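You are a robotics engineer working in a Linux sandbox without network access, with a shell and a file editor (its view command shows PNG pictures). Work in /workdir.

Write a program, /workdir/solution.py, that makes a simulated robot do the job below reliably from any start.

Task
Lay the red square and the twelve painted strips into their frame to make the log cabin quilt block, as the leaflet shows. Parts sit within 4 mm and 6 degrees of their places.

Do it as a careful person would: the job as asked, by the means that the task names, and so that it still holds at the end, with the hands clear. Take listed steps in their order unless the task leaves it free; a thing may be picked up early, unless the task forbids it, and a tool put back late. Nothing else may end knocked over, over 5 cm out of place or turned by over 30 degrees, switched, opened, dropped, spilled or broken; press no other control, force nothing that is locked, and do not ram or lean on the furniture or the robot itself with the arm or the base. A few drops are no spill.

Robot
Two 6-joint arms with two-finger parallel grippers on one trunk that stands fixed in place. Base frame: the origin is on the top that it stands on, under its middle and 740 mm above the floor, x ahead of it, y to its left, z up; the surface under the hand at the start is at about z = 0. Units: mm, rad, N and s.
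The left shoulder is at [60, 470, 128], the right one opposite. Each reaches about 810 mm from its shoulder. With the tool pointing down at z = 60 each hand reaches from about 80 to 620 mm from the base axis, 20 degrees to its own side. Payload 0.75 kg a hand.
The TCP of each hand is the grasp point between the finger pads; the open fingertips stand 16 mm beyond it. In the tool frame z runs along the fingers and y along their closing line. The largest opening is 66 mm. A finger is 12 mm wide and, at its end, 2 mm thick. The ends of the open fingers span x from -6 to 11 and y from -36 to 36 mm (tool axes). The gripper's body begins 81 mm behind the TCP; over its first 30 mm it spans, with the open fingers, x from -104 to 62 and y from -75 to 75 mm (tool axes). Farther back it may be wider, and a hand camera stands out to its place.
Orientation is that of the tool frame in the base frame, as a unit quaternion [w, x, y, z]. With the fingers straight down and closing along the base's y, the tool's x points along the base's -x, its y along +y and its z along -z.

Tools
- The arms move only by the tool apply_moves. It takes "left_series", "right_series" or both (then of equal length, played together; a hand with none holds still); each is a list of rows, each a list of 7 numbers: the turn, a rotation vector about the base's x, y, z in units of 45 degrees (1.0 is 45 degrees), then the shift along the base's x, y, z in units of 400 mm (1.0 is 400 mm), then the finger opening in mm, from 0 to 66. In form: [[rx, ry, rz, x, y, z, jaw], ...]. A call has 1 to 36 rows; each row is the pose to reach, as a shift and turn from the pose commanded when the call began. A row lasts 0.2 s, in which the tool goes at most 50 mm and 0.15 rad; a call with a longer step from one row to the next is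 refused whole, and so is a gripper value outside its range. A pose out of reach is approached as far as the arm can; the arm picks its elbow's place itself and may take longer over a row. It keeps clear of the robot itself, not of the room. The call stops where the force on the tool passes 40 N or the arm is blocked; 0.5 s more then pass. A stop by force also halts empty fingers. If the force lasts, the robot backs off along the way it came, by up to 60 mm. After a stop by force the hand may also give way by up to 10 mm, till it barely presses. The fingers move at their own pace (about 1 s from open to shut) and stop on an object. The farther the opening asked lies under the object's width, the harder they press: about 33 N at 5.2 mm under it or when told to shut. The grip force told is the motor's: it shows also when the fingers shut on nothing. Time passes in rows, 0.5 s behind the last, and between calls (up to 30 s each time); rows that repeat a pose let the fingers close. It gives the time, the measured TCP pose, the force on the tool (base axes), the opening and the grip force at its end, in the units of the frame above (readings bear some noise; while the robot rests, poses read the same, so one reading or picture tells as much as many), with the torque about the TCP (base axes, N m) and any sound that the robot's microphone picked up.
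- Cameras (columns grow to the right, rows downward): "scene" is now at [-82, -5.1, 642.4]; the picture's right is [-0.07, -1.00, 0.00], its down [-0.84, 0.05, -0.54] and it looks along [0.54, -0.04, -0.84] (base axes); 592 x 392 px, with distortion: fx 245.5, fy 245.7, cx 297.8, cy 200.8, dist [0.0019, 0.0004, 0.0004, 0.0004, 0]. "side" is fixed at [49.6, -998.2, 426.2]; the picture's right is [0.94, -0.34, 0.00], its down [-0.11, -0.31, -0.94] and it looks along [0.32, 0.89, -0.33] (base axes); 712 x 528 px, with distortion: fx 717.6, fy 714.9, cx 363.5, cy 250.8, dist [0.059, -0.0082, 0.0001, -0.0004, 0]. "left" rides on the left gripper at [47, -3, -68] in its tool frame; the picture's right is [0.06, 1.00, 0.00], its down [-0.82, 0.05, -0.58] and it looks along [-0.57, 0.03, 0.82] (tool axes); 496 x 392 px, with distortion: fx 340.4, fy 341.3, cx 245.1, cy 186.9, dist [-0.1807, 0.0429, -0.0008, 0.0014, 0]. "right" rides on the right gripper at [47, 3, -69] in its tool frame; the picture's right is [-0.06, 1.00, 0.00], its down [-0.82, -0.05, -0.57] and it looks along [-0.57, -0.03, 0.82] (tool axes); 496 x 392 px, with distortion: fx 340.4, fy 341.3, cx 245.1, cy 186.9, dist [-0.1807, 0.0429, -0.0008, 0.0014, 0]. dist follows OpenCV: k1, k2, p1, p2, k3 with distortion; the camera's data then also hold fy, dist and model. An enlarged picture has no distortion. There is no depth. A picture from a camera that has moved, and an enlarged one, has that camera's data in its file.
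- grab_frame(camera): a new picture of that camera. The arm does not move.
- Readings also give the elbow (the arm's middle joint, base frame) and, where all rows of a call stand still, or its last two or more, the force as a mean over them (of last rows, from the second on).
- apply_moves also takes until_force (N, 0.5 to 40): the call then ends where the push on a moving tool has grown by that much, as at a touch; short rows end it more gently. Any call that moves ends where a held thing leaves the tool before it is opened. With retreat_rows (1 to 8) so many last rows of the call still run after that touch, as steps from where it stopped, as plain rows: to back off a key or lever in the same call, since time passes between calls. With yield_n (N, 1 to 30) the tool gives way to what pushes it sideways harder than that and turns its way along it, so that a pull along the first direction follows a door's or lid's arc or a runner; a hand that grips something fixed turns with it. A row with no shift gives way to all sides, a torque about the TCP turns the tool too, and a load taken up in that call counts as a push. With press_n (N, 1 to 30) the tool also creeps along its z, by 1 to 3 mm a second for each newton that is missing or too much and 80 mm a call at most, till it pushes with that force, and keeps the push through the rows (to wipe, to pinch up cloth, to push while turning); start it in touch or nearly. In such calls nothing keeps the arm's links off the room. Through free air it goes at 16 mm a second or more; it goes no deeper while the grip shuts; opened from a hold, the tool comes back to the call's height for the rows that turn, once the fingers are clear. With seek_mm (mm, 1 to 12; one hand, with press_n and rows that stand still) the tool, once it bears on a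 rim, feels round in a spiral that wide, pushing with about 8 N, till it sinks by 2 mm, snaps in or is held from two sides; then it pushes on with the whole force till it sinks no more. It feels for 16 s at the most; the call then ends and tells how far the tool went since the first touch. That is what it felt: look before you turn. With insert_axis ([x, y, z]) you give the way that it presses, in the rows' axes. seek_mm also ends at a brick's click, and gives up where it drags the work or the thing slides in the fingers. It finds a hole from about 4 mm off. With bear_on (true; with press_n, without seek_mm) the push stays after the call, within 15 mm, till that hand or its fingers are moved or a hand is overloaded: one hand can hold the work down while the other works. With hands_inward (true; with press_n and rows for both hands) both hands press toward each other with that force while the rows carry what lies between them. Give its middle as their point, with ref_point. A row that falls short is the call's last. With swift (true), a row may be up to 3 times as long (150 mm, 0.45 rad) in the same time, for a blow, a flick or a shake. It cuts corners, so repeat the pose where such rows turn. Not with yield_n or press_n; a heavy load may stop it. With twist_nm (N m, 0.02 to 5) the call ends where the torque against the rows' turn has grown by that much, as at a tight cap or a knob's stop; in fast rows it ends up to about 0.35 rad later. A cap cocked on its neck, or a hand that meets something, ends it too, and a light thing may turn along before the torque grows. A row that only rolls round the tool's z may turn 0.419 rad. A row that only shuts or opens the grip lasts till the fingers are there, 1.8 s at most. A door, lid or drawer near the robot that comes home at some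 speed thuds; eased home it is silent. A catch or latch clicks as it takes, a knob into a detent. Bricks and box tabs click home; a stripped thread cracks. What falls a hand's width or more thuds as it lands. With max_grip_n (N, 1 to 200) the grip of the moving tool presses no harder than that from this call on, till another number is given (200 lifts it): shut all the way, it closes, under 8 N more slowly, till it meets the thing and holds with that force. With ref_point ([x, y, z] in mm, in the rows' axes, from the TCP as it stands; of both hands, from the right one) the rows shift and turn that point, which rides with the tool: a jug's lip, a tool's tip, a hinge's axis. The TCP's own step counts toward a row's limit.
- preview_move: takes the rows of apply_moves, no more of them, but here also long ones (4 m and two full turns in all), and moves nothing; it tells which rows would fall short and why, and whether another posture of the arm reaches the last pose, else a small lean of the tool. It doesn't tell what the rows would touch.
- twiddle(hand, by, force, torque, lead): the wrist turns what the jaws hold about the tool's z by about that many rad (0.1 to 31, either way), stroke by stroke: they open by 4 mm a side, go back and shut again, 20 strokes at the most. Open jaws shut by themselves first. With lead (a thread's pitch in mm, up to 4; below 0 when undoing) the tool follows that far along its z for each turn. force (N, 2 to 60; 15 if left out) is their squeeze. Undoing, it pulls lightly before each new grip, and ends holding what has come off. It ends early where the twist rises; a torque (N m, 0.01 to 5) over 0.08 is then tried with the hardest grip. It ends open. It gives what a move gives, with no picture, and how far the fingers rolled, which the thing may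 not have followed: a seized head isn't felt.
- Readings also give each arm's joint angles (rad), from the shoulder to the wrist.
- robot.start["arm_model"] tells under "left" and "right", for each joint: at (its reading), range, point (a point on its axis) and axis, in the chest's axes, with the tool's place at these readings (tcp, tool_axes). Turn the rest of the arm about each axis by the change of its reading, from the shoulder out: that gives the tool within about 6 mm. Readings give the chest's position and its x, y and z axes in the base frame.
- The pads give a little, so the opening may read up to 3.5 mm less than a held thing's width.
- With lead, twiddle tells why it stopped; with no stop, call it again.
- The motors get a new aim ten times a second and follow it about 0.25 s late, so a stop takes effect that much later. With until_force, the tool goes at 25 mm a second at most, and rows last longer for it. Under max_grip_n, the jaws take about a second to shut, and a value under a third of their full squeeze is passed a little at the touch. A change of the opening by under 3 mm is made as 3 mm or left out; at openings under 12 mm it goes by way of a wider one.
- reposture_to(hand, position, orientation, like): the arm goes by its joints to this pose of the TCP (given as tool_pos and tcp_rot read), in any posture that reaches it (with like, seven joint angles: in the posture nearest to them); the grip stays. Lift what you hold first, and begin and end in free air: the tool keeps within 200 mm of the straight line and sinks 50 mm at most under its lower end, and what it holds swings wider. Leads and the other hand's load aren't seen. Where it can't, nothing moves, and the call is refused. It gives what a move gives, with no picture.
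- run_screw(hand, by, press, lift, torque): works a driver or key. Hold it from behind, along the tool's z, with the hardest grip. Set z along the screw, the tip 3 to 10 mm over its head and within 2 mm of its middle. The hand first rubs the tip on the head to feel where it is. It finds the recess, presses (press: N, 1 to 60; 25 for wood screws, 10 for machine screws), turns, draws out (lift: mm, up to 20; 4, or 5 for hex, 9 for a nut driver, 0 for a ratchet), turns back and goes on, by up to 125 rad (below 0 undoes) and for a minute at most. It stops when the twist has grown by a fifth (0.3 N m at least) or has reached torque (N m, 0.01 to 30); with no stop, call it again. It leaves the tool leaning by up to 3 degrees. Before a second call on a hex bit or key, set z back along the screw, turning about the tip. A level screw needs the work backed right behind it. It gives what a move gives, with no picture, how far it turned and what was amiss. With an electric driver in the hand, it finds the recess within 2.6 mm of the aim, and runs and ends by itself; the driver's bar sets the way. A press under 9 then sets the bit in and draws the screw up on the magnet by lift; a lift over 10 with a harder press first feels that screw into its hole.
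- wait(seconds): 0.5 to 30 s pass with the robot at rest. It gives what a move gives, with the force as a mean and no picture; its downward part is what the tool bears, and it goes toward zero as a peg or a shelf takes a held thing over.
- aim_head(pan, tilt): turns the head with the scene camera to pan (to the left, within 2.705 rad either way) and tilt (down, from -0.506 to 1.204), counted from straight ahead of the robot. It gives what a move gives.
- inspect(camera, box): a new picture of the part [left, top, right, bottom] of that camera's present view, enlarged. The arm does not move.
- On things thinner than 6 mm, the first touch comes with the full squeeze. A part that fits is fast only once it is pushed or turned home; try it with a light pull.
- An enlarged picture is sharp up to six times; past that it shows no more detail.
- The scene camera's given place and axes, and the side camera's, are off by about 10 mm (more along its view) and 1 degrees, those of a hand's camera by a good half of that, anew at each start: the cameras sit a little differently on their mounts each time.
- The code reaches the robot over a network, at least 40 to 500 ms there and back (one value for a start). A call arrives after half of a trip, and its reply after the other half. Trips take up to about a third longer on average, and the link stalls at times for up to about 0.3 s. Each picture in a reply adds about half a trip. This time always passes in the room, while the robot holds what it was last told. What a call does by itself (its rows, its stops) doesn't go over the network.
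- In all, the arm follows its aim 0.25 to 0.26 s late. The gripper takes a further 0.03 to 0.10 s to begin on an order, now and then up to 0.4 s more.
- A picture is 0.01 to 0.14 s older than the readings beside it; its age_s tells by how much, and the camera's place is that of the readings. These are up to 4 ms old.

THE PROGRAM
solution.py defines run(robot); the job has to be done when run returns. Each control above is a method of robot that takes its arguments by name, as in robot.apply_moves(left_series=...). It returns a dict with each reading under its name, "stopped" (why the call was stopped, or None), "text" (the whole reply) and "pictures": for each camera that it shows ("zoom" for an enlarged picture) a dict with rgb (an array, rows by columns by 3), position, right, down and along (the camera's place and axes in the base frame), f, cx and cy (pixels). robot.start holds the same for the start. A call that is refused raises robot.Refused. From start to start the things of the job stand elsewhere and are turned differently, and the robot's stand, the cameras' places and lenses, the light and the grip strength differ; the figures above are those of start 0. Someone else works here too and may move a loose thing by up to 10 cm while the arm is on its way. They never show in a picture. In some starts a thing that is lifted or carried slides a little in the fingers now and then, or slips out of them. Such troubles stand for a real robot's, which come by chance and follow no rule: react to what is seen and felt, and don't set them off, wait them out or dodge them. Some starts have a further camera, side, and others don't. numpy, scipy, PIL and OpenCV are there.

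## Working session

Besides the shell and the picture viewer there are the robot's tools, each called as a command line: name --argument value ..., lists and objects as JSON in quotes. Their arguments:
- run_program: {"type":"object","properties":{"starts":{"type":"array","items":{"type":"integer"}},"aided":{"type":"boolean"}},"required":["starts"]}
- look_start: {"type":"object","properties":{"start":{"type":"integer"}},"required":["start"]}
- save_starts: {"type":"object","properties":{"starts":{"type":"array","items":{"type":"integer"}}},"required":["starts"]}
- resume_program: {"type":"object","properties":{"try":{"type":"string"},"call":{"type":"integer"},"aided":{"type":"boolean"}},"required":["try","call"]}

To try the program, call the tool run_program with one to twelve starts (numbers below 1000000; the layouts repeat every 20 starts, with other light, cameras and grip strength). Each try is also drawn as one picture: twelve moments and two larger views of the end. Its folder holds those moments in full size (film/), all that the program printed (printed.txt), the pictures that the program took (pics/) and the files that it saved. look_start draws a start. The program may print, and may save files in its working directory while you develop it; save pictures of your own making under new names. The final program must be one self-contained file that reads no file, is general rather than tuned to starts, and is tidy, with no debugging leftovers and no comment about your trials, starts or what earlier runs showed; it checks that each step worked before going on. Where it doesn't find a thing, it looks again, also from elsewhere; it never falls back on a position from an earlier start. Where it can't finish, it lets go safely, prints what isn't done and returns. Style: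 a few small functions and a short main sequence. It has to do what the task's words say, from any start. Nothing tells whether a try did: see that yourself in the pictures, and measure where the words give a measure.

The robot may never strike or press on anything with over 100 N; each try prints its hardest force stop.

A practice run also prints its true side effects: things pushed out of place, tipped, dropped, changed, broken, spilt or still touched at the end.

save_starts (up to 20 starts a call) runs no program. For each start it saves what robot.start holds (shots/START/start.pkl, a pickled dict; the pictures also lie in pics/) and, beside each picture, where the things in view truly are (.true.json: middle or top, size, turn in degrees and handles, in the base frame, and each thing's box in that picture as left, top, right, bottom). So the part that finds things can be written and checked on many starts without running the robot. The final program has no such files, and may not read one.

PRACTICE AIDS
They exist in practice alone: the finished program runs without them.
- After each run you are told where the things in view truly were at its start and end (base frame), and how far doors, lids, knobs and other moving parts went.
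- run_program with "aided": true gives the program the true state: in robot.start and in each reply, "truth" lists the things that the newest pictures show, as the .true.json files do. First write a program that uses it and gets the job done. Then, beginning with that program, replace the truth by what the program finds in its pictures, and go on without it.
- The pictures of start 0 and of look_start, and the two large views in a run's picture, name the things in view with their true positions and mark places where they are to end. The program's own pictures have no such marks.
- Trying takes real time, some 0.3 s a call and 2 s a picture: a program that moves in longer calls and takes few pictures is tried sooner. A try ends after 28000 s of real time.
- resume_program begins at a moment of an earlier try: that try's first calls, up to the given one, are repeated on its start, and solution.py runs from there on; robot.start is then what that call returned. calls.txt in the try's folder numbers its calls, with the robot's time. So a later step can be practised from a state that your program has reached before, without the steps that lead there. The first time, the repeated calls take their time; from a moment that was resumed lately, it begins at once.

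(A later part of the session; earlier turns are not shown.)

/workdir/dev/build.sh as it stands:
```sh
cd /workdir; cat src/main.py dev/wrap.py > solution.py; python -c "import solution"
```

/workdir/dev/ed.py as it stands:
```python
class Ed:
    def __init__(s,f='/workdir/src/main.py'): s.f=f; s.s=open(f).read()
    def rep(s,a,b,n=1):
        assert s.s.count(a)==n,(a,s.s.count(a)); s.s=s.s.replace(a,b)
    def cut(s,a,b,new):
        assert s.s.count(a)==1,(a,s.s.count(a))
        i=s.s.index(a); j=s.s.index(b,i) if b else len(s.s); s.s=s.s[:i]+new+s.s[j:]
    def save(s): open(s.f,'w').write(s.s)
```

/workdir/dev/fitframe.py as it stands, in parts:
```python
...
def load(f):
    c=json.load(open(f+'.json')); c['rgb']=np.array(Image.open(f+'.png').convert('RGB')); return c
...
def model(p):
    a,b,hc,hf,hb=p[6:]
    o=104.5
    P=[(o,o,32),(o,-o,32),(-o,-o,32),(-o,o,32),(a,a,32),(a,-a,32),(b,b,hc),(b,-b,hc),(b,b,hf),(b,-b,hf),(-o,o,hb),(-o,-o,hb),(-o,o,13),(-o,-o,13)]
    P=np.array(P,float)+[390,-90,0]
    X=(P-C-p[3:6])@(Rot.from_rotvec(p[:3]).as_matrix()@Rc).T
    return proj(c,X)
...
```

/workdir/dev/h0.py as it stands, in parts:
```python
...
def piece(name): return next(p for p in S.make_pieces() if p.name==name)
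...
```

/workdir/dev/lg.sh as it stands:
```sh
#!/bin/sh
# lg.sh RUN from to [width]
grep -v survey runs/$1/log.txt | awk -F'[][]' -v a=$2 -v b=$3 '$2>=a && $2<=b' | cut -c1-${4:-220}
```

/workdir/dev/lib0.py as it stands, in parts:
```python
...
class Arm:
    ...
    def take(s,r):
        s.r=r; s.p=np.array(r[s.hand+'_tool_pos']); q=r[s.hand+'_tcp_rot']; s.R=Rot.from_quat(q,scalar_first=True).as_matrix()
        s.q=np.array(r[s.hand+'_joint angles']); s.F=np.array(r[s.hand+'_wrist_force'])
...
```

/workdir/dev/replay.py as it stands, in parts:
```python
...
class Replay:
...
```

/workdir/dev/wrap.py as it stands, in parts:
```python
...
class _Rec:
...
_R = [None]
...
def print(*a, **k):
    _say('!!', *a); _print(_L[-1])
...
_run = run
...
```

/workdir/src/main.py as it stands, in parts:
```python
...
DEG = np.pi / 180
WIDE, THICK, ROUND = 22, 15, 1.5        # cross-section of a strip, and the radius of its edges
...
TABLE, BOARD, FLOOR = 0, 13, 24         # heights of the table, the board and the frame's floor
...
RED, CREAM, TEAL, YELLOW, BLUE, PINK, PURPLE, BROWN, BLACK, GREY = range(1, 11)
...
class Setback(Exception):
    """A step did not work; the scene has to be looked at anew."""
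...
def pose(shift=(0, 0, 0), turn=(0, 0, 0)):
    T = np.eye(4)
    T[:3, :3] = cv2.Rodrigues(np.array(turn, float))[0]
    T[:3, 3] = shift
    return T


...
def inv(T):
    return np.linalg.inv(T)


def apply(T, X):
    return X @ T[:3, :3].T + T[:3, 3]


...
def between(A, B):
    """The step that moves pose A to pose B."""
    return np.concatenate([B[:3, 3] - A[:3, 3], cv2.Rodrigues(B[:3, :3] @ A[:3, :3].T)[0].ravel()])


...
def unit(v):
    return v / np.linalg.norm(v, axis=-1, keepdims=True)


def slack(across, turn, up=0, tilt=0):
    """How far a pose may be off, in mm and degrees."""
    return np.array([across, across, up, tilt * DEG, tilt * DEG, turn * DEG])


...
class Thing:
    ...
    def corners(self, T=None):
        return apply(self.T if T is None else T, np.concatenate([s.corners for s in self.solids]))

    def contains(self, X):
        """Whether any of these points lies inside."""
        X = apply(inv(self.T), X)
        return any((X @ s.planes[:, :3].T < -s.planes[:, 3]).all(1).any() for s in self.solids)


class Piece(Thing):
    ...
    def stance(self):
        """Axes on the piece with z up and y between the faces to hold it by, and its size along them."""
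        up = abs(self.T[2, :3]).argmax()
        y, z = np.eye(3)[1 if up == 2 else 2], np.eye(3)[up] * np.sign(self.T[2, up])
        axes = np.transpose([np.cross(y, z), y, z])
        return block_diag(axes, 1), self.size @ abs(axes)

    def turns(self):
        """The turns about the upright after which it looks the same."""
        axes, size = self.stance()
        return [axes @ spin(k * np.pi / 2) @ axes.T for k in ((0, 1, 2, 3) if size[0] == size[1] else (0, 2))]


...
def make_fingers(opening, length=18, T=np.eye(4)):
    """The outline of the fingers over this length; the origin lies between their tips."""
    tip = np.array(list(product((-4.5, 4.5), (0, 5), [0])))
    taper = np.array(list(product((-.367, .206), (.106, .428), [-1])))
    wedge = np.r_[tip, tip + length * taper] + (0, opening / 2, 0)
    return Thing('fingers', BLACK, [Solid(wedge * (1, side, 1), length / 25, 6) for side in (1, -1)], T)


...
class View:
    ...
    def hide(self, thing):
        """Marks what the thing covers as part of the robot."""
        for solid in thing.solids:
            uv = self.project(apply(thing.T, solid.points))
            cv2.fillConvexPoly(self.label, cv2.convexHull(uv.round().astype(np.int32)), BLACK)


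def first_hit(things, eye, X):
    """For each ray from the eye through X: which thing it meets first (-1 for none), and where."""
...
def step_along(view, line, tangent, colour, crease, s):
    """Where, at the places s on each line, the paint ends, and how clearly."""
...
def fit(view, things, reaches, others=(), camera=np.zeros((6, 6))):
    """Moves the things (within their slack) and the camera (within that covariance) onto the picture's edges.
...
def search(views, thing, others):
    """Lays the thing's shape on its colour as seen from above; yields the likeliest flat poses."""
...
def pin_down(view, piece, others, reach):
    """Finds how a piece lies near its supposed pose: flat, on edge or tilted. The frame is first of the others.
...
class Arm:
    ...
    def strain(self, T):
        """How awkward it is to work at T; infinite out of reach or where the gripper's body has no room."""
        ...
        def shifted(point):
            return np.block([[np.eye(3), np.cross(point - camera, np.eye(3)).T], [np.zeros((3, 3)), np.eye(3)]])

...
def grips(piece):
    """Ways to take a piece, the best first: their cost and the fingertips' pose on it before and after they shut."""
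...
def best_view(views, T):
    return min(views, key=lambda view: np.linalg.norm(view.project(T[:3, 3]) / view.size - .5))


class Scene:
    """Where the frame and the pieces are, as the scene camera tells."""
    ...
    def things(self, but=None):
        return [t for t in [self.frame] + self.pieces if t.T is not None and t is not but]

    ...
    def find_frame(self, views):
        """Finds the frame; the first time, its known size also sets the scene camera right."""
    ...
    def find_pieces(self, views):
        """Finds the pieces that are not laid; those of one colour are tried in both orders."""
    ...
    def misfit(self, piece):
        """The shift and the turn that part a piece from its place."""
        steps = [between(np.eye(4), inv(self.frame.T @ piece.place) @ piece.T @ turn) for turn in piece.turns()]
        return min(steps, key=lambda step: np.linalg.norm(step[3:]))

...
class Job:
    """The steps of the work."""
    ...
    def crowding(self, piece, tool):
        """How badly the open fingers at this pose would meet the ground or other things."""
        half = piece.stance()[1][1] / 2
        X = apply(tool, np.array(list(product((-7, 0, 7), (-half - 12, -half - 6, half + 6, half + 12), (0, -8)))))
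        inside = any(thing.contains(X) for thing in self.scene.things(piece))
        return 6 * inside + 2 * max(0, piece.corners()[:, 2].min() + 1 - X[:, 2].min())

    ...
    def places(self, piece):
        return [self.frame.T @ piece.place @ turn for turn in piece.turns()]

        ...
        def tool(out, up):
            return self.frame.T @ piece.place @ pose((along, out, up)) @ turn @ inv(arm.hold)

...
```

```bash
cd /workdir/dev; cat > /tmp/e.py <<'E'
import sys; sys.path.insert(0,'/workdir/dev')
from ed import Ed
e=Ed()
e.rep("from itertools import combinations, permutations, product","from itertools import combinations, cycle, permutations, product")
e.rep("""        self.size, self.place, self.laid = np.array([*size, THICK]), place, False
""","""        self.size, self.place, self.laid, self.tried = np.array([*size, THICK]), place, False, []
""")
e.rep("""            label[((hue - h[0]) % 360 <= h[1] - h[0]) & (s[0] <= sat) & (sat <= s[1]) & (v[0] <= val) & (val <= v[1])] = colour
""","""            tinted = ((hue - h[0]) % 360 <= h[1] - h[0]) & (s[0] <= sat) & (sat <= s[1])
            label[tinted & (v[0] <= val) & (val <= v[1])] = colour
""")
e.rep("""    who, where = (a.reshape(3, -1) for a in first_hit(everything, eye, np.r_[X + 2 * pixel, X - 2 * pixel, X + .01 * pixel]))
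""","""    probes = np.r_[X + 2 * pixel, X - 2 * pixel, X + .01 * pixel]
    who, where = (a.reshape(3, -1) for a in first_hit(everything, eye, probes))
""")
e.rep("""    offset, weight = step_along(view, uv[:, None] + s[:, None] * normal[:, None], tangent, colour[:, None], crease[:, None], s)
""","""    line = uv[:, None] + s[:, None] * normal[:, None]
    offset, weight = step_along(view, line, tangent, colour[:, None], crease[:, None], s)
""")
e.rep("""        self.zero, axes, self.limits, points = (np.array(model[k])[self.JOINTS] for k in ('at', 'axis', 'range', 'point'))
        self.axes, self.points = unit(axes), points + chest
""","""        zero, axes, limits, points = (np.array(model[k])[self.JOINTS] for k in ('at', 'axis', 'range', 'point'))
        self.zero, self.axes, self.limits, self.points = zero, unit(axes), limits, points + chest
""")
e.rep("""            A, b = np.r_[J * self.WEIGHTS[:, None], 50 * np.eye(6)], np.r_[between(T, goal) * self.WEIGHTS, 50 * (plain - q)]
            q = q + np.linalg.lstsq(A, b, rcond=None)[0]
""","""            J, error = J * self.WEIGHTS[:, None], between(T, goal) * self.WEIGHTS
            q = q + np.linalg.solve(J.T @ J + 2500 * np.eye(6), J.T @ error + 2500 * (plain - q))
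""")
e.rep('''"""Goes to T; with a tolerance, which grows with each try, corrects until it is that near. Returns what is left."""''',
      '''"""Goes to T and corrects until it is within a tolerance that grows with each try. Returns what is left."""''')
e.rep("""        camera = (tip @ self.mount)[:3, 3]
        return np.c_[shifted(tool[:3, 3]) @ J, shifted(np.zeros(3)), shifted(tip[:3, 3]) @ np.kron(np.eye(2), tip[:3, :3])]
""","""        camera, tip_axes = (tip @ self.mount)[:3, 3], np.kron(np.eye(2), tip[:3, :3])
        return np.c_[shifted(tool[:3, 3]) @ J, shifted(np.zeros(3)), shifted(tip[:3, 3]) @ tip_axes]
""")
e.rep("""        view.hide(make_fingers(self.width, 65, self.where()))
""","""        middle = view.label[:, view.size[0] // 4:-view.size[0] // 4]
        middle[middle == BLACK] = GREY          # apart from the fingers, what is dark here is shadow
        view.hide(make_fingers(self.width, 90, self.where()))
""")
e.rep("""        self.overview = self.fix = None
""","""        self.aims, self.overview, self.fix = cycle(((-.12, .95), (.05, .85), (-.3, 1.05))), None, None
""")
e.rep("""            self.robot.aim_head(pan=-.12, tilt=.95)
""","""            pan, tilt = next(self.aims)
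            self.robot.aim_head(pan=pan, tilt=tilt)
""")
e.rep("""        if self.fix is not None:
            view.T = self.fix @ view.T
""","""        if self.fix is not None:
            view.T = view.T @ self.fix
""")
e.cut("    def find_frame(self, views):","    def find_pieces(",'''    def find_frame(self, views):
        """Finds the frame; the first time, its known size also sets the scene camera right."""
        frame, first = self.frame, self.fix is None
        T = next(search(views, frame, []), None)
        if T is not None:
            view, frame.T, frame.slack = best_view(views, T), at_height(T, FLOOR), slack(30, 5)
            given = view.T
            fit(view, [frame], (10, 6, 4, 2.5, 2.5), camera=first * np.diag(slack(8, .6, 8, .6) ** 2))
        if T is None or frame.match < .45:
            self.overview = None
            raise Setback('the frame is not in sight; the head will look from another side')
        if first:
            self.fix, view.T = inv(given) @ view.T, given
            for view in views:
                view.T = view.T @ self.fix
        frame.slack = slack(.5, .2)

    def find(self, piece, views):
        """Looks for a piece all over these pictures. Returns how sure that is; one that is not seen gets no pose."""
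        best, found, others = 0, None, self.things(piece)
        for piece.T in search(views, piece, others):
            score = pin_down(best_view(views, piece.T), piece, others, 10)
            if score > best:
                best, found = score, piece.T
            if best > 1.08:
                break
        piece.T, piece.slack = found, slack(3, 3)
        return best

''')
e.rep("""        return piece.T is not None and (np.linalg.norm(self.misfit(piece).reshape(2, 3), axis=1) < (mm, degrees * DEG)).all()
""","""        if piece.T is None:
            return False
        shift, turn = np.linalg.norm(self.misfit(piece).reshape(2, 3), axis=1)
        return shift < mm and turn < degrees * DEG
""")
e.rep('''"""How far the block stands out beyond its outline at the worst, and that spot of the outline, with y outward."""''',
      '''"""How far the block stands out beyond its outline at the worst, and that spot, with y outward."""''')
e.rep("""        for target, turn in ((self.frame.T[:3, 3], 0), (np.array([400, 280 * arm.side - 50]), 1.5), (self.frame.T[:3, 3], -1)):
""","""        middle, aside = self.frame.T[:2, 3], np.array([400, 280 * arm.side - 50])
        for target, turn in ((middle, 0), (aside, 1.5), (middle, -1)):
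""")
e.cut("    def crowding(self, piece, tool):","    def places(",'''    def hindrance(self, piece, tool):
        """How badly the open fingers at this pose would meet anything, and how often a like grip has failed."""
        half = piece.stance()[1][1] / 2
        X = apply(tool, np.array(list(product((-7, 0, 7), (-half - 12, -half - 6, half + 6, half + 12), (0, -8)))))
        inside = any(thing.contains(X) for thing in self.scene.things(piece))
        failed = sum(np.exp(-(apart(T, tool) / 25) ** 2) for T in piece.tried[:-1])
        return 6 * inside + 2 * max(0, piece.corners()[:, 2].min() + 1 - X[:, 2].min()) + 2 * failed

    def plan(self, arm, piece, source, targets):
        """The cheapest way for this arm to carry the piece from source to a target: cost and the grip to take."""
        best, choice = np.inf, None
        for (cost, grip, held), turn in product(grips(piece), piece.turns()):
            if cost < best:
                cost += arm.strain(source @ turn @ grip)
            if cost < best:
                cost += min(arm.strain(T @ turn @ held) for T in targets)
            if cost < best and source is piece.T:
                cost += self.hindrance(piece, source @ turn @ grip)
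            if cost < best:
                best, choice = cost, turn @ grip
        return best, choice

''')
e.rep("if piece.laid or np.linalg.norm(between(tool, piece.T @ grip) * (1, 1, 1, 60, 60, 60)) > (8 if near else 25):",
      "if piece.laid or apart(tool, piece.T @ grip) > (8 if near else 25):")
e.rep('''def at_height(T, z):''','''def apart(A, B):
    """How far two poses are apart, with a degree counting about as much as a millimetre."""
    return np.linalg.norm(between(A, B) * (1, 1, 1, 60, 60, 60))


def at_height(T, z):''')
e.rep("""        apart = abs(goal - path) > self.FINEST
        active, last = apart.any(0), len(path) - 1 - apart[::-1].argmax(0)
""","""        short = abs(goal - path) > self.FINEST
        active, last = short.any(0), len(path) - 1 - short[::-1].argmax(0)
""")
e.rep("""        width = piece.stance()[1][1]
        for arm.jaw""","""        piece.tried.append(piece.T @ grip)
        width = piece.stance()[1][1]
        for arm.jaw""")
e.rep("except (Setback, robot.Refused) as setback:","except (Setback, robot.Refused, np.linalg.LinAlgError) as setback:")
e.save()
E
python /tmp/e.py; cd ..; awk 'length>120 {print FNR": "length": "$0}' src/main.py; sh dev/build.sh; cd dev; cat > k4.py <<'E'
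from dbg import *
S._print=lambda *a:None
R=Replay(sys.argv[1],int(sys.argv[2]))
try: S._R[0]=S._Rec(R); S._run(S._R[0])
except Done: pass
print('\n'.join(l[:170] for l in S._L if 'PICK' in l or 'REPL' in l or '!!' in l)); print(R.i)
E
python k4.py 020_start713 230 & python k4.py 020_start710 270 > /tmp/o; wait; cat /tmp/o
```

```text
DIVERGED at 193 apply_moves inspect
[32] REPLAN left red s [219. 275. 20.4] -14.3 tilt 0 m1.00 grip [0. 0. 1.5] lean -0 roll -0 hold False
[39] PICKED left red s [219.2 275. 20.4] -14.2 tilt 0 m1.00 grip [0. 0. 1.5] lean 0 roll 0 hold [-0.5 -0. 1.2]
[54] PICKED right red s [134.9 0.5 7.4] -90.4 tilt 0 m0.94 grip [0. 0. 1.5] lean -0 roll 0 hold [0.7 -0. 0.5]
[74] PICKED right scre [208.3 -172.2 20.4] 14.3 tilt 0 m0.70 grip [0. 0. 1.5] lean 0 roll 0 hold [-0.3 -0. -0.7]
[90] !! NUDGE 3.2 [3.1 -43.6] [-0. -1.]
[109] PICKED right lcre [216.7 120.1 20.4] 111.8 tilt 0 m0.84 grip [0. 0. 1.8] lean 10 roll -0 hold [0.8 -0. 1.9]
[123] !! NUDGE 2.9 [43.5 4.2] [1. -0.]
[143] PICKED right stea [190.3 -310.5 20.4] 8.8 tilt 0 m0.98 grip [0. 0. 1.8] lean -10 roll 0 hold [0.3 -0. 1.7]
[164] PICKED right ltea [395.4 -524.4 20.4] 123.4 tilt 0 m0.98 grip [0. 0. 1.5] lean -0 roll 0 hold [-0.1 -0. 2.5]
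[184] !! the left arm stopped: it fell short
[185] !! the left arm stopped: it fell short
[186] !! the left arm stopped: it fell short
[187] !! the left arm stopped: it fell short
[188] !! the left arm stopped: it fell short
[189] !! the left arm stopped: it fell short
193
DIVERGED at 256 grab_frame apply_moves
[35] PICKED left red s [201.9 213.2 20.4] -38.9 tilt 0 m0.96 grip [0. 0. 1.5] lean 0 roll 0 hold [1. 0. 0.9]
[51] PICKED right red s [133. 1.9 7.4] -90.4 tilt 0 m0.96 grip [0. 0. 1.5] lean -0 roll 0 hold [-1.9 -0. 4.8]
[69] PICKED right scre [275.8 -224.4 20.4] 51.3 tilt 0 m1.00 grip [0. 0. 1.5] lean 0 roll 0 hold [0. 0. 0.8]
[82] !! NUDGE 4.7 [-3.6 -43.5] [-0. -1.]
[100] PICKED left lcre [301.6 272.5 20.4] -6.0 tilt 0 m0.98 grip [0. 0. 1.5] lean 0 roll 0 hold [0.5 0. 1.2]
[115] PICKED right lcre [132.3 1.4 7.4] -90.5 tilt 0 m1.00 grip [0. 0. 1.5] lean -0 roll 0 hold [-0.2 0. -0. ]
[135] PICKED right stea [265.6 -402.4 20.4] 79.9 tilt 0 m1.00 grip [0. 0. 1.5] lean 0 roll 0 hold [-0.8 0. -0.2]
[158] PICKED right ltea [481. -512. 20.4] 118.4 tilt 0 m1.00 grip [0. 0. 1.5] lean -0 roll 0 hold [0.2 -0. -0.2]
[179] PICKED left syel [331.2 127.2 20.4] 22.3 tilt 0 m1.00 grip [0. 0. 1.5] lean 0 roll 0 hold [1.2 -0. 0.8]
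[196] PICKED right syel [135.3 2.5 7.4] -90.2 tilt 0 m1.00 grip [0. 0. 1.5] lean -0 roll 0 hold [1. 0. -0.8]
[209] !! NUDGE 3.1 [31.2 -65.5] [-0. -1.]
[228] PICKED right lyel [339.3 -289.6 20.4] 81.4 tilt 0 m1.00 grip [0. 0. 1.5] lean 0 roll 0 hold [0.6 0. 0.7]
[254] !! the left arm stopped: it fell short
[255] !! the left arm stopped: it fell short
256
```

```bash
cd /workdir; cat > dev/force.py <<'E'

# ---- forced head re-aims (development only)
_old_ff, _old_lay, _F = Scene.find_frame, Job.lay, dict(n=0, lays=0, fail=None)
def _ff(sc, views):
    if _F['fail'] is None: _F['fail'] = int(abs(_R[0].start['left_tool_pos'][0]) * 10) % 3
    if _F['fail'] > 0:
        _F['fail'] -= 1; sc.overview = None
        raise Setback('forced re-aim')
    return _old_ff(sc, views)
Scene.find_frame = _ff
def _lay(job, arm):
    _old_lay(job, arm); _F['lays'] += 1
    if _F['lays'] == 5:
        _F['fail'] = 1
        raise Setback('forced survey')
Job.lay = _lay
E
cat src/main.py dev/wrap.py dev/force.py > solution.py; python -c "import solution"
```

```text
(no output)
```

run_program --starts '[800,804,806,810,813,817]' --aided true

```text
start 800: the program ran to its end; ended at 769 s after 424 calls; force stops 0; side effects: none; picture: runs/021_start800/film.png
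truly, at the start (base frame, mm): quilt block frame middle [390.0, -90.0, 23.0], turned 90.0 degrees; center square middle [280.0, 235.0, 21.0], turned 137.0 degrees; short cream strip middle [294.0, -331.0, 21.0], turned -93.0 degrees; long cream strip middle [253.0, 299.0, 21.0], turned 164.0 degrees; short teal strip middle [203.0, -69.0, 21.0], turned -32.0 degrees; long teal strip middle [461.0, -518.0, 21.0], turned 39.0 degrees; short yellow strip middle [495.0, 76.0, 21.0], turned -22.0 degrees; long yellow strip middle [334.0, -265.0, 21.0], turned -90.0 degrees; short blue strip middle [435.0, 135.0, 21.0], turned -178.0 degrees; long blue strip middle [400.0, -375.0, 21.0], turned -167.0 degrees; short pink strip middle [479.0, 218.0, 21.0], turned -49.0 degrees; long pink strip middle [450.0, -315.0, 21.0], turned 179.0 degrees; short purple strip middle [348.0, 332.0, 21.0], turned 99.0 degrees; long purple strip middle [405.0, -425.0, 21.0], turned 179.0 degrees; barn quilt project board middle [375.0, -90.0, 7.0], turned -90.0 degrees; red cloth weight middle [663.0, 238.0, 50.0], turned 90.0 degrees
truly, at the end (base frame, mm): quilt block frame middle [390.0, -90.0, 23.0], turned 90.0 degrees; center square middle [390.0, -90.0, 32.0], turned 90.0 degrees; short cream strip middle [390.0, -123.0, 32.0], turned 180.0 degrees; long cream strip middle [423.0, -101.0, 32.0], turned 90.0 degrees; short teal strip middle [401.0, -57.0, 32.0], turned 180.0 degrees; long teal strip middle [357.0, -90.0, 32.0], turned 90.0 degrees; short yellow strip middle [390.0, -145.0, 32.0], turned 180.0 degrees; long yellow strip middle [445.0, -101.0, 32.0], turned -90.0 degrees; short blue strip middle [402.0, -35.0, 32.0], turned 0.0 degrees; long blue strip middle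 [336.0, -90.0, 32.0], turned -90.0 degrees; short pink strip middle [391.0, -167.0, 32.0], turned 180.0 degrees; long pink strip middle [467.0, -101.0, 32.0], turned -90.0 degrees; short purple strip middle [402.0, -13.0, 32.0], turned 180.0 degrees; long purple strip middle [314.0, -90.0, 32.0], turned -90.0 degrees; barn quilt project board middle [375.0, -90.0, 7.0], turned -90.0 degrees
truly, parts that move: dress form turns from 0 (shut) to 360 (open) degrees: -0 at the start, -0 to -0 on the way, -0 at the end
[9] !! forced re-aim
[144] !! NUDGE 2.5 [-7.1 43.5] [0. 1.]
[173] !! forced survey
[178] !! forced re-aim
[392] !! the right arm stopped: stopped in row 8 (right hand): the held thing left the tool; the commanded pose is now the measured one
[424] !! The block is laid.

start 804: the program ran to its end; ended at 1227 s after 679 calls; force stops 0; side effects: none; picture: runs/021_start804/film.png
truly, at the start (base frame, mm): quilt block frame middle [390.0, -90.0, 23.0], turned 90.0 degrees; center square middle [248.0, 93.0, 21.0], turned -146.0 degrees; short cream strip middle [220.0, -83.0, 21.0], turned -25.0 degrees; long cream strip middle [225.0, 221.0, 21.0], turned -90.0 degrees; short teal strip middle [203.0, -166.0, 21.0], turned 124.0 degrees; long teal strip middle [490.0, -503.0, 21.0], turned 55.0 degrees; short yellow strip middle [476.0, 64.0, 21.0], turned 16.0 degrees; long yellow strip middle [498.0, -239.0, 21.0], turned 162.0 degrees; short blue strip middle [435.0, 135.0, 21.0], turned -178.0 degrees; long blue strip middle [526.0, -372.0, 21.0], turned -4.0 degrees; short pink strip middle [440.0, 190.0, 21.0], turned -179.0 degrees; long pink strip middle [450.0, -315.0, 21.0], turned 179.0 degrees; short purple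 strip middle [381.0, 273.0, 21.0], turned -152.0 degrees; long purple strip middle [340.0, -485.0, 21.0], turned 151.0 degrees; barn quilt project board middle [375.0, -90.0, 7.0], turned -90.0 degrees; red cloth weight middle [663.0, 238.0, 50.0], turned 90.0 degrees
truly, at the end (base frame, mm): quilt block frame middle [396.0, -90.0, 23.0], turned 90.0 degrees; center square middle [397.0, -90.0, 32.0], turned -90.0 degrees; short cream strip middle [397.0, -123.0, 32.0], turned 180.0 degrees; long cream strip middle [430.0, -101.0, 32.0], turned -90.0 degrees; short teal strip middle [409.0, -57.0, 32.0], turned 0.0 degrees; long teal strip middle [365.0, -90.0, 32.0], turned 90.0 degrees; short yellow strip middle [397.0, -145.0, 32.0], turned 180.0 degrees; long yellow strip middle [452.0, -102.0, 32.0], turned -90.0 degrees; short blue strip middle [409.0, -36.0, 32.0], turned 0.0 degrees; long blue strip middle [343.0, -90.0, 32.0], turned 90.0 degrees; short pink strip middle [396.0, -167.0, 32.0], turned 0.0 degrees; long pink strip middle [474.0, -102.0, 32.0], turned -90.0 degrees; short purple strip middle [408.0, -13.0, 32.0], turned 0.0 degrees; long purple strip middle [319.0, -89.0, 32.0], turned -91.0 degrees; barn quilt project board middle [375.0, -90.0, 7.0], turned -90.0 degrees
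truly, parts that move: dress form turns from 0 (shut) to 360 (open) degrees: -0 at the start, -0 to -0 on the way, -0 at the end
[9] !! forced re-aim
[76] !! NUDGE 4.6 [1. 21.5] [0. 1.]
[87] !! NUDGE 4.2 [-1.5 -43.5] [-0. -1.]
[99] !! NUDGE 3.5 [21.6 -1.4] [1. -0.]
[146] !! NUDGE 4.8 [-21.6 -1.8] [-1. 0.]
[157] !! NUDGE 3.5 [43.5 -19.6] [1. -0.]
[190] !! NUDGE 9.8 [-1. -43.5] [-0. -1.]
[202] !! NUDGE 5.5 [34.8 -43.5] [-0. -1.]
[215] !! NUDGE 2.8 [43.6 -13. ] [1. -0.]
[227] !! NUDGE 2.7 [-21.6 -34.7] [-1. 0.]
[239] !! NUDGE 3.4 [43.6 -22.6] [1. -0.]
[271] !! forced survey
[276] !! forced re-aim
[282] !! NUDGE 8.5 [43.5 -9.5] [1. -0.]
[293] !! NUDGE 2.6 [-0. -43.5] [-0. -1.]
[345] !! NUDGE 4.0 [-12. -65.6] [-0. -1.]
[356] !! NUDGE 3.4 [14.5 43.5] [-0. 1.]
[368] !! NUDGE 2.8 [-1.9 -65.6] [-0. -1.]
[400] !! NUDGE 3.3 [-43.6 -1.8] [-1. 0.]
[412] !! NUDGE 3.6 [65.6 -6.1] [1. -0.]
[450] !! NUDGE 5.6 [25.2 65.5] [-0. 1.]
[462] !! NUDGE 4.0 [-1.7 -65.5] [-0. -1.]
[474] !! NUDGE 3.8 [55.2 -65.5] [-0. -1.]
[507] !! NUDGE 5.8 [65.5 -7.5] [1. -0.]
[558] !! NUDGE 4.5 [12.1 65.5] [0. 1.]
[596] !! NUDGE 5.8 [-65.6 -2.6] [-1. 0.]
[643] !! the right arm stopped: stopped in row 9 (right hand): the held thing left the tool; the commanded pose is now the measured one
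[679] !! The block is laid.

start 806: the program ran to its end; ended at 852 s after 446 calls; force stops 0; side effects: none; picture: runs/021_start806/film.png
truly, at the start (base frame, mm): quilt block frame middle [390.0, -90.0, 23.0], turned 90.0 degrees; center square middle [252.0, 243.0, 21.0], turned -114.0 degrees; short cream strip middle [214.0, -288.0, 21.0], turned -122.0 degrees; long cream strip middle [197.0, 61.0, 21.0], turned -63.0 degrees; short teal strip middle [244.0, -392.0, 21.0], turned 53.0 degrees; long teal strip middle [380.0, -514.0, 21.0], turned 84.0 degrees; short yellow strip middle [507.0, 41.0, 21.0], turned -1.0 degrees; long yellow strip middle [435.0, -260.0, 21.0], turned 180.0 degrees; short blue strip middle [435.0, 135.0, 21.0], turned -178.0 degrees; long blue strip middle [433.0, -380.0, 21.0], turned -1.0 degrees; short pink strip middle [391.0, 232.0, 21.0], turned -170.0 degrees; long pink strip middle [442.0, -533.0, 20.0], turned 79.0 degrees; short purple strip middle [341.0, 354.0, 20.0], turned -90.0 degrees; long purple strip middle [323.0, -392.0, 21.0], turned 78.0 degrees; barn quilt project board middle [375.0, -90.0, 7.0], turned -90.0 degrees; log cabin leaflet middle [696.0, -118.0, 133.0], turned -90.0 degrees
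truly, at the end (base frame, mm): quilt block frame middle [390.0, -91.0, 23.0], turned 90.0 degrees; center square middle [390.0, -91.0, 32.0], turned -180.0 degrees; short cream strip middle [390.0, -124.0, 32.0], turned -180.0 degrees; long cream strip middle [423.0, -102.0, 32.0], turned -90.0 degrees; short teal strip middle [401.0, -58.0, 32.0], turned 0.0 degrees; long teal strip middle [357.0, -91.0, 32.0], turned -90.0 degrees; short yellow strip middle [391.0, -146.0, 32.0], turned 0.0 degrees; long yellow strip middle [445.0, -102.0, 32.0], turned -90.0 degrees; short blue strip middle [401.0, -36.0, 32.0], turned 0.0 degrees; long blue strip middle [336.0, -91.0, 32.0], turned 90.0 degrees; short pink strip middle [391.0, -168.0, 32.0], turned 0.0 degrees; long pink strip middle [468.0, -102.0, 32.0], turned 90.0 degrees; short purple strip middle [402.0, -14.0, 32.0], turned 0.0 degrees; long purple strip middle [313.0, -91.0, 32.0], turned 90.0 degrees; barn quilt project board middle [375.0, -90.0, 7.0], turned -90.0 degrees
truly, parts that move: dress form turns from 0 (shut) to 360 (open) degrees: -0 at the start, -0 to -0 on the way, -0 at the end
[112] !! NUDGE 4.1 [43.6 8.6] [1. -0.]
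[127] !! NUDGE 3.0 [31.6 -43.6] [-0. -1.]
[168] !! NUDGE 4.1 [7.7 43.5] [-0. 1.]
[199] !! forced survey
[204] !! forced re-aim
[383] !! NUDGE 2.9 [-65.5 -75.9] [-1. 0.]
[446] !! The block is laid.

start 810: the program ran to its end; ended at 959 s after 452 calls; force stops 0; side effects: none; picture: runs/021_start810/film.png
truly, at the start (base frame, mm): quilt block frame middle [390.0, -90.0, 23.0], turned 90.0 degrees; center square middle [190.0, 203.0, 21.0], turned -129.0 degrees; short cream strip middle [266.0, -234.0, 21.0], turned 52.0 degrees; long cream strip middle [290.0, 262.0, 21.0], turned -6.0 degrees; short teal strip middle [257.0, -412.0, 21.0], turned 80.0 degrees; long teal strip middle [473.0, -521.0, 21.0], turned -61.0 degrees; short yellow strip middle [319.0, 117.0, 21.0], turned -157.0 degrees; long yellow strip middle [330.0, -299.0, 21.0], turned 82.0 degrees; short blue strip middle [541.0, -21.0, 21.0], turned -76.0 degrees; long blue strip middle [440.0, -370.0, 21.0], turned -178.0 degrees; short pink strip middle [440.0, 190.0, 21.0], turned -179.0 degrees; long pink strip middle [450.0, -315.0, 21.0], turned 179.0 degrees; short purple strip middle [485.0, 132.0, 21.0], turned 6.0 degrees; long purple strip middle [405.0, -425.0, 21.0], turned 179.0 degrees; barn quilt project board middle [375.0, -90.0, 7.0], turned -90.0 degrees; red cloth weight middle [663.0, 238.0, 50.0], turned 90.0 degrees
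truly, at the end (base frame, mm): quilt block frame middle [390.0, -90.0, 23.0], turned 90.0 degrees; center square middle [390.0, -90.0, 32.0], turned 0.0 degrees; short cream strip middle [390.0, -123.0, 32.0], turned 0.0 degrees; long cream strip middle [423.0, -101.0, 32.0], turned -90.0 degrees; short teal strip middle [401.0, -57.0, 32.0], turned 0.0 degrees; long teal strip middle [358.0, -90.0, 32.0], turned 90.0 degrees; short yellow strip middle [391.0, -145.0, 32.0], turned 0.0 degrees; long yellow strip middle [445.0, -101.0, 32.0], turned 90.0 degrees; short blue strip middle [401.0, -35.0, 32.0], turned 0.0 degrees; long blue strip middle [336.0, -90.0, 32.0], turned -90.0 degrees; short pink strip middle [391.0, -167.0, 32.0], turned 0.0 degrees; long pink strip middle [468.0, -101.0, 32.0], turned -90.0 degrees; short purple strip middle [402.0, -13.0, 32.0], turned -180.0 degrees; long purple strip middle [314.0, -90.0, 32.0], turned -90.0 degrees; barn quilt project board middle [375.0, -90.0, 7.0], turned -90.0 degrees
truly, parts that move: dress form turns from 0 (shut) to 360 (open) degrees: -0 at the start, -0 to -0 on the way, -0 at the end
[136] !! NUDGE 3.6 [-0.2 -43.6] [-0. -1.]
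[166] !! forced survey
[171] !! forced re-aim
[177] !! NUDGE 3.2 [-43.6 16.6] [-1. 0.]
[190] !! NUDGE 2.8 [43.6 33.9] [1. -0.]
[202] !! NUDGE 2.9 [-43.5 30.5] [-1. 0.]
[249] !! NUDGE 6.2 [8.9 -65.5] [-0. -1.]
[452] !! The block is laid.

start 813: the program ran to its end; ended at 854 s after 424 calls; force stops 0; side effects: none; picture: runs/021_start813/film.png
truly, at the start (base frame, mm): quilt block frame middle [390.0, -90.0, 23.0], turned 90.0 degrees; center square middle [210.0, 197.0, 21.0], turned 78.0 degrees; short cream strip middle [209.0, -175.0, 21.0], turned -166.0 degrees; long cream strip middle [217.0, 117.0, 21.0], turned 112.0 degrees; short teal strip middle [191.0, -313.0, 21.0], turned -171.0 degrees; long teal strip middle [397.0, -526.0, 21.0], turned -57.0 degrees; short yellow strip middle [476.0, 121.0, 21.0], turned 49.0 degrees; long yellow strip middle [522.0, -6.0, 21.0], turned 88.0 degrees; short blue strip middle [322.0, 188.0, 21.0], turned 175.0 degrees; long blue strip middle [440.0, -370.0, 21.0], turned -178.0 degrees; short pink strip middle [501.0, 253.0, 21.0], turned 30.0 degrees; long pink strip middle [450.0, -315.0, 21.0], turned 179.0 degrees; short purple strip middle [333.0, 264.0, 21.0], turned -173.0 degrees; long purple strip middle [330.0, -468.0, 21.0], turned -94.0 degrees; barn quilt project board middle [375.0, -90.0, 7.0], turned -90.0 degrees; red cloth weight middle [663.0, 238.0, 50.0], turned 90.0 degrees
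truly, at the end (base frame, mm): quilt block frame middle [391.0, -91.0, 23.0], turned 90.0 degrees; center square middle [391.0, -91.0, 32.0], turned 90.0 degrees; short cream strip middle [391.0, -124.0, 32.0], turned 180.0 degrees; long cream strip middle [424.0, -102.0, 32.0], turned 90.0 degrees; short teal strip middle [402.0, -58.0, 32.0], turned 180.0 degrees; long teal strip middle [358.0, -91.0, 32.0], turned 90.0 degrees; short yellow strip middle [391.0, -146.0, 32.0], turned 0.0 degrees; long yellow strip middle [446.0, -102.0, 32.0], turned 90.0 degrees; short blue strip middle [402.0, -36.0, 32.0], turned 0.0 degrees; long blue strip middle [337.0, -91.0, 32.0], turned -90.0 degrees; short pink strip middle [391.0, -168.0, 32.0], turned 180.0 degrees; long pink strip middle [468.0, -102.0, 32.0], turned -90.0 degrees; short purple strip middle [403.0, -13.0, 32.0], turned 0.0 degrees; long purple strip middle [314.0, -90.0, 32.0], turned -90.0 degrees; barn quilt project board middle [375.0, -90.0, 7.0], turned -90.0 degrees
truly, parts that move: dress form turns from 0 (shut) to 360 (open) degrees: -0 at the start, -0 to -0 on the way, -0 at the end
[97] !! the long cream strip is held too low to be let go beside the block
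[131] !! NUDGE 2.7 [34.5 21.5] [-0. 1.]
[185] !! forced survey
[190] !! forced re-aim
[209] !! NUDGE 2.6 [43.5 -12.3] [1. -0.]
[424] !! The block is laid.

start 817: the program ran to its end; ended at 656 s after 362 calls; force stops 0; side effects: none; picture: runs/021_start817/film.png
truly, at the start (base frame, mm): quilt block frame middle [390.0, 10.0, 23.0], turned 90.0 degrees; center square middle [220.0, 322.0, 21.0], turned -130.0 degrees; short cream strip middle [245.0, -117.0, 21.0], turned 129.0 degrees; long cream strip middle [217.0, 216.0, 21.0], turned 93.0 degrees; short teal strip middle [186.0, -54.0, 21.0], turned -109.0 degrees; long teal strip middle [321.0, -328.0, 21.0], turned -146.0 degrees; short yellow strip middle [528.0, 34.0, 21.0], turned -76.0 degrees; long yellow strip middle [381.0, -154.0, 21.0], turned -169.0 degrees; short blue strip middle [435.0, 235.0, 21.0], turned -178.0 degrees; long blue strip middle [469.0, -303.0, 21.0], turned -175.0 degrees; short pink strip middle [440.0, 290.0, 21.0], turned -179.0 degrees; long pink strip middle [410.0, -223.0, 21.0], turned -178.0 degrees; short purple strip middle [395.0, 400.0, 21.0], turned -180.0 degrees; long purple strip middle [452.0, -440.0, 17.0], turned -10.0 degrees; barn quilt project board middle [375.0, 10.0, 7.0], turned -90.0 degrees; log cabin leaflet middle [726.0, 4.0, 133.0], turned -88.0 degrees
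truly, at the end (base frame, mm): quilt block frame middle [390.0, 10.0, 23.0], turned 90.0 degrees; center square middle [390.0, 10.0, 32.0], turned -180.0 degrees; short cream strip middle [390.0, -23.0, 32.0], turned 0.0 degrees; long cream strip middle [423.0, -1.0, 32.0], turned 90.0 degrees; short teal strip middle [401.0, 43.0, 32.0], turned 0.0 degrees; long teal strip middle [358.0, 10.0, 32.0], turned -90.0 degrees; short yellow strip middle [390.0, -45.0, 32.0], turned 0.0 degrees; long yellow strip middle [445.0, -1.0, 32.0], turned 90.0 degrees; short blue strip middle [401.0, 64.0, 32.0], turned -180.0 degrees; long blue strip middle [336.0, 9.0, 32.0], turned -90.0 degrees; short pink strip middle [391.0, -67.0, 32.0], turned 0.0 degrees; long pink strip middle [467.0, -1.0, 32.0], turned 90.0 degrees; short purple strip middle [402.0, 87.0, 32.0], turned 180.0 degrees; long purple strip middle [313.0, 10.0, 32.0], turned 90.0 degrees; loom shuttle middle [630.0, -693.0, 109.0], turned -90.0 degrees; red cloth weight middle [663.0, 338.0, 50.0], turned 90.0 degrees
[130] !! forced survey
[135] !! forced re-aim
[223] !! NUDGE 3.7 [-65.5 30.8] [-1. 0.]
[304] !! NUDGE 2.4 [-55. 65.5] [-0. 1.]
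[362] !! The block is laid.
```

```bash
cd /workdir; python dev/a3.py runs/021_start804 | tail -22; sh dev/lg.sh 021_start804 10 104 210
```

```text
804 71 scre r  -0 | held    0    2    8    0    1 | open    0    1    0    5    0 | risen    0    1    0    5    0 | cmd err [-0.2 -0.  -1.1 -0.1] 2 0
804 141 lcre r   0 | held    0    2   10    0    1 | open    0    1    0    4    0 | risen    0    1    0    4    0 | cmd err [-0.1  0.1 -0.5 -0.1] 1 -1
804 185 stea r   0 | held    0   -3   10    0    0 | open   -1   -4    0    3    0 | risen   -1   -4    0    3    0 | cmd err [-0.2 -0.8  0.2  0.1] 2 -1
804 444 sblu l -20 | held    1    1   12    0    1 | open    2    4    0    2    0 | risen    2    4    0    2    0 | cmd err [0.6 0.3 0.4 0. ] 2 -0
13
held [0.3 0.3 8.6 0.1 0.6] [0.7 1.7 2.2 0.3 0.6]
drop [ 0.1 -0.2 -7.8  1.3 -0.5] [0.5 1.2 2.4 1.6 0.7]
rise [ 0.  -0.1 -0.5 -0.1 -0.2] [0.  0.3 1.3 0.3 0.5]
cmd [ 0.2  0.4 -0.4 -0.   0.1 -0. ] [0.7 0.7 0.5 0.2 0.2 0.1]
[15] BLOCK frame [391.3 -86.3 24. ] 0.3 tilt 0 m0.97
[18] sight right True at [346.1 -125. 166.3] innov [-5.1 7.2 7.8 4. 3.7 -1.5] fix [-0.2 -0.1 -0.5 0. 0.1 -0.1] frame:241/0.98 red s:5/1.00 syel:122/0.98 lyel:33/1.00 sblu:131/0.99 spin:149/0.98 spur:88/0.98
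[20] sight right True at [347.4 -350.9 163. ] innov [2.1 1.8 0.6 0.5 -0.2 0. ] fix [0.1 0.1 0. 0.1 -0. 0. ] ltea:111/1.00 lblu:0/0.00 lpin:86/1.00 lpur:165/0.98
[23] sight right True at [350.4 -133.8 158.6] innov [-0.7 -1.7 -0.2 -0.5 -0.1 0.1] fix [-0.1 -0.3 -0.1 -0.1 -0. 0. ] frame:187/0.93 red s:68/0.85 scre:1/0.11 lcre:58/1.00 stea:81/1.00 syel:0/0.00 sblu:70/0.99 s
[28] sight left True at [311.8 56.9 164.9] innov [1.2 7. 4.6 -0.3 1.6 2.8] fix [0.1 0. -0.1 0. 0. 0. ] frame:339/0.98 scre:18/1.00 stea:0/0.00 syel:0/0.00 lyel:133/0.99 sblu:61/1.00 lblu:80/0.73 lpin:121/0.69 l
[30] sight left True at [351.4 265.6 161.7] innov [-0.8 0.7 0.8 0.4 0.2 0. ] fix [-0. 0.1 0.1 0.1 0. 0. ] sblu:1/1.00 spin:67/1.00 spur:92/1.00
[33] sight left True at [309.8 48.5 159.2] innov [-0.2 0.2 0.2 -0.4 0.1 -0.1] fix [-0.1 -0.1 0.1 -0.1 0. -0. ] frame:199/0.95 red s:28/0.97 scre:46/1.00 stea:84/0.97 ltea:0/0.00 lyel:0/0.00 lblu:0/0.00 lpin:0/0
[37] sight right True at [218.3 74.7 72.8] innov [-1.8 0.1 -1.4 -0.1 0.1 0. ] fix [-0.2 0.1 -0.2 -0. 0.1 0. ] frame:14/1.00 red s:85/1.00 lcre:0/0.00 syel:20/0.95 sblu:108/0.99 spin:144/0.94 spur:152/1.00
[39] sight right True at [246.7 93.6 36.2] innov [0.1 0.1 -0.3 -0.1 0.2 0. ] fix [-0.1 0. -0.2 -0.1 0.1 0. ] red s:85/1.00 lcre:0/0.00 syel:0/0.00 sblu:113/1.00 spin:155/0.95 spur:159/0.99
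[40] move right [248.1 96.4 22.2] n 1 err [0.5 0. -0.1 0.2 0.2 -0.1] F3
[41] jaw 0 42.6
[42] PICKED right red s [248.1 96.4 20.4] 33.9 tilt 0 m1.00 grip [0. 0. 1.8] lean 10 roll 0 hold [0.6 -0. -0.3]
[44] sight right True at [392.1 -88.2 75.2] innov [-0.3 -1.7 -0.2 -0.2 -0. -0.1] fix [-0. -0.5 -0.1 -0.1 0. -0. ] frame:99/0.98 lcre:4/0.57 syel:50/0.98 sblu:130/0.99 spin:138/0.94 spur:171/0.99
[44] hold [-0.1 0. 0.2] rot [-0. 10.8 -0. ] w 42.6
[46] sight right True at [391.7 -86.4 52.2] innov [-0.1 -0.6 0.1 -0.1 -0.1 -0. ] fix [0. -0.3 0. -0.1 -0. 0. ] frame:68/0.99 lcre:0/0.00 syel:43/0.96 sblu:130/0.99 spin:112/0.97 spur:171/0.99
[46] hold [-0.1 0. 0.3] rot [0. 10.6 -0. ] w 42.6
[48] move right [391.5 -86.2 33.8] n 2 err [0.3 0.2 -0.1 0.1 0.2 -0.1] F2
[49] jaw 47.1 47.6
[54] BLOCK frame [391.3 -86.4 24. ] 0.3 tilt 0 m0.99 red(2.0,-0.4,-0d m99)=2,0
[57] sight right True at [234.2 -86.4 74.1] innov [-0.6 0. -0.2 -0. 0. 0.1] fix [-0.2 -0.1 -0.1 -0. 0. 0. ] frame:16/1.00 scre:45/0.98 stea:41/1.00
[59] sight right True at [221.4 -79.5 37.4] innov [-0.3 -0.2 -0.2 -0. -0. 0. ] fix [-0.1 -0. -0.1 -0. 0. 0. ] scre:43/0.93 stea:29/1.00
[60] move right [221.1 -80.1 21.9] n 1 err [0.4 -1.1 0. 0.2 -0.1 -0.4] F3
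[61] jaw 0 20.4
[62] PICKED right scre [221.1 -80.1 20.4] -25.0 tilt 0 m0.93 grip [0. 0. 1.5] lean -0 roll 0 hold [0.7 -0. 1. ]
[64] sight right True at [391.4 -126.2 75. ] innov [-0.1 -0.1 -0.1 0.1 0. 0. ] fix [-0.1 0. -0.1 0. 0. -0. ] frame:59/0.97 red s:38/0.90 lyel:0/0.00 lpin:0/0.00
[64] hold [0.7 -0. 1.1] rot [-0. 0.6 -0. ] w 20.4
[66] sight right True at [390.6 -124.9 53.8] innov [-0.2 -0.1 0.1 0.1 0.1 0. ] fix [-0.1 0. 0. 0. 0. 0. ] frame:57/0.97 red s:42/0.67 lyel:0/0.00 lpin:0/0.00
[66] hold [0.8 -0. 1.2] rot [-0. 0.6 0. ] w 20.4
[67] move right [390.9 -125.6 41.1] n 1 err [-0.6 1. 0.1 0.2 -0. -0.2] F2
[68] sight right True at [390.4 -124.4 41.3] innov [-0. 0.2 0.1 0.1 0. -0. ] fix [-0. 0.2 0.1 0.1 0. -0. ] frame:53/0.95 red s:32/0.56 lyel:0/0.00
[68] hold [0.9 -0. 1.3] rot [-0. 0.7 0. ] w 20.4
[70] move right [390.8 -119.6 41.2] n 2 err [0.2 0. -1.1 -0.2 -0.2 -0.1] F0
[71] jaw 24.9 24.4
[76] BLOCK frame [391.3 -86.3 24. ] 0.3 tilt 0 m0.98 red(2.4,4.0,-1d m100)=2,4 scre(0.7,0.9,3d m100)=0,1
[76] !! NUDGE 4.6 [1. 21.5] [0. 1.]
[78] sight right True at [391. -88. 73.7] innov [0.1 0.7 -0.4 0.1 0. 0. ] fix [0. 0.5 -0.3 0.1 0. 0. ] frame:116/0.98 red s:69/0.81 scre:46/1.00 lyel:0/0.00 lpin:0/0.00
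[80] sight right True at [393.9 -88.1 54.8] innov [-0.1 0.5 -0.4 0.1 0. -0.1] fix [-0.1 0.4 -0.3 0.1 0. -0. ] frame:108/0.99 red s:68/0.80 scre:45/0.98 lyel:0/0.00
[81] move right [392.4 -87.6 40.2] n 1 err [-0.3 0.7 -0.7 0.3 -0.1 -0.1] F2
[82] move right [392.4 -97.3 40.2] n 1 err [-0. -0.3 -0.5 0.2 0. -0.3] F-1
[87] BLOCK frame [391.2 -86.3 24. ] 0.3 tilt 0 m0.98 red(3.1,-4.4,0d m94)=3,-4 scre(0.8,3.8,1d m100)=0,4
[87] !! NUDGE 4.2 [-1.5 -43.5] [-0. -1.]
[89] sight right True at [389.5 -108.4 74.4] innov [-0. -0.4 -0.1 0. 0. -0. ] fix [-0. -0.2 -0. 0. 0. -0. ] frame:124/0.98 red s:64/0.80 scre:46/1.00 syel:0/0.00 lyel:0/0.00
[91] sight right True at [389.4 -105.8 56.6] innov [-0.2 -0.6 0.2 -0.1 0. -0. ] fix [-0.1 -0.5 0.2 -0.1 0. -0. ] frame:98/0.92 red s:65/0.81 scre:45/0.98 lyel:0/0.00
[92] move right [389.8 -106.6 40.2] n 1 err [0.6 -0. -0.1 -0. 0. 0. ] F3
[94] move right [389.8 -97.4 40.2] n 2 err [-0.9 -0.2 -0.6 -0. 0.1 -0.1] F-0
[99] BLOCK frame [391.2 -86.3 24. ] 0.3 tilt 0 m0.98 red(3.2,-1.4,-0d m90)=3,-1 scre(0.7,0.8,0d m100)=0,1
[99] !! NUDGE 3.5 [21.6 -1.4] [1. -0.]
[101] sight right True at [389.3 -88.8 74. ] innov [0.2 -0. 0.1 0. -0.1 -0. ] fix [0.1 -0. 0.1 0. -0.1 -0. ] frame:121/0.98 red s:64/0.93 scre:17/0.89 lcre:57/1.00 syel:86/0.99 sblu:122/1.00 spin:29/0.69 spur:7
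[103] sight right True at [388.8 -86.7 55.3] innov [0.2 -0.1 -0.3 -0. -0. 0. ] fix [0.2 -0.1 -0.2 -0. -0. 0. ] frame:98/0.95 red s:64/0.93 scre:16/0.84 lcre:40/1.00 syel:84/0.97 sblu:61/1.00
[104] move right [388.8 -87.8 40.2] n 1 err [-0.4 0.8 -0.1 0.1 -0.3 -0.1] F3
```

```bash
cd /workdir; cat > dev/a4.py <<'E'
# per run and hand: true height of the held strip at release minus what the program believed; number of nudges
import sys,pickle,re,numpy as np
for run in sys.argv[1:]:
    d=pickle.load(open(f'{run}/rec.pkl','rb')); L=[l for l in open(f'{run}/log.txt') if 'survey' not in l or '!!' in l]
    tr={}; hist=[]
    for n,k,c in d['log']:
        for t in c.get('truth') or []: tr[t['name']]=t
        hist.append(dict(tr))
    out={'right':[],'left':[]}; name=None
    for i,l in enumerate(L):
        if 'PICKED' in l:
            w=l.split(); hand=w[2]; name=next((n for n in tr if 'strip' in n and n[0]+n.split()[1][:3]==w[3]),None)
        if name and re.match(r'\[\d+\] hold',l) and 'sight' in L[i-1]:
            n=int(re.match(r'\[(\d+)',l)[1]); z=float(re.search(r'at \[(.*?)\]',L[i-1])[1].split()[2]); h=np.array(re.search(r'hold \[(.*?)\]',l)[1].split(),float)
            if z<46 and abs(h[0])<3: out[hand].append(hist[n-1][name]['centre'][2]-.5-(z-h[2]))
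    print(run[-8:],'nudges',sum('NUDGE' in l for l in L),*[f'{h} {np.mean(v):5.1f} +-{np.std(v):.1f} n{len(v)}' for h,v in out.items() if v])
E
python dev/a4.py runs/019* runs/020* runs/021*
```

```text
start600 nudges 4 right  -0.1 +-0.7 n10 left  -0.6 +-0.8 n2
start605 nudges 6 right  -0.5 +-0.7 n9 left  -0.3 +-0.0 n1
start607 nudges 4 right  -0.2 +-0.5 n11
start608 nudges 3 right  -0.5 +-0.4 n9 left  -0.4 +-0.3 n2
start609 nudges 7 right  -0.3 +-0.5 n7 left   0.1 +-0.5 n2
start610 nudges 3 right  -0.2 +-0.8 n10
start611 nudges 2 right  -0.6 +-0.6 n12
start612 nudges 4 right  -0.6 +-0.5 n9 left  -0.2 +-0.7 n3
start614 nudges 5 right   0.0 +-0.6 n11
start617 nudges 8 right   0.0 +-0.3 n6 left  -0.4 +-0.6 n4
start618 nudges 4 right  -0.2 +-0.4 n9 left  -0.4 +-0.4 n2
start619 nudges 3 right  -0.1 +-0.4 n11
start701 nudges 17 right   0.1 +-0.5 n5 left  -0.4 +-0.8 n5
start702 nudges 3 right  -0.0 +-0.8 n9 left  -0.4 +-0.3 n2
start703 nudges 3 right  -0.3 +-0.4 n10 left  -0.2 +-1.0 n2
start705 nudges 5 right  -0.2 +-0.7 n10 left  -0.2 +-0.0 n1
start707 nudges 3 right  -0.3 +-0.5 n10
start709 nudges 1 right  -0.2 +-0.3 n6 left  -0.6 +-0.2 n2
start710 nudges 4 right  -0.5 +-0.7 n10 left   1.1 +-0.0 n1
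start711 nudges 3 right  -0.4 +-0.5 n11
start713 nudges 2 right  -0.4 +-0.6 n9 left   0.3 +-0.4 n2
start715 nudges 2 right  -0.0 +-0.7 n10 left   1.3 +-1.2 n2
start716 nudges 5 right   0.1 +-0.6 n8 left  -0.4 +-0.4 n2
start719 nudges 1 right  -0.5 +-0.5 n10
start800 nudges 1 right  -0.2 +-0.8 n10 left  -0.4 +-0.6 n2
start804 nudges 23 right  -0.5 +-0.8 n10 left  -0.9 +-0.3 n2
start806 nudges 4 right  -0.2 +-0.7 n10 left   1.6 +-0.0 n1
start810 nudges 5 right  -0.2 +-0.7 n9 left  -0.5 +-0.0 n1
start813 nudges 2 right  -0.2 +-0.7 n10 left  -0.2 +-0.0 n2
start817 nudges 2 right  -0.1 +-0.4 n6 left  -0.1 +-0.3 n4
```

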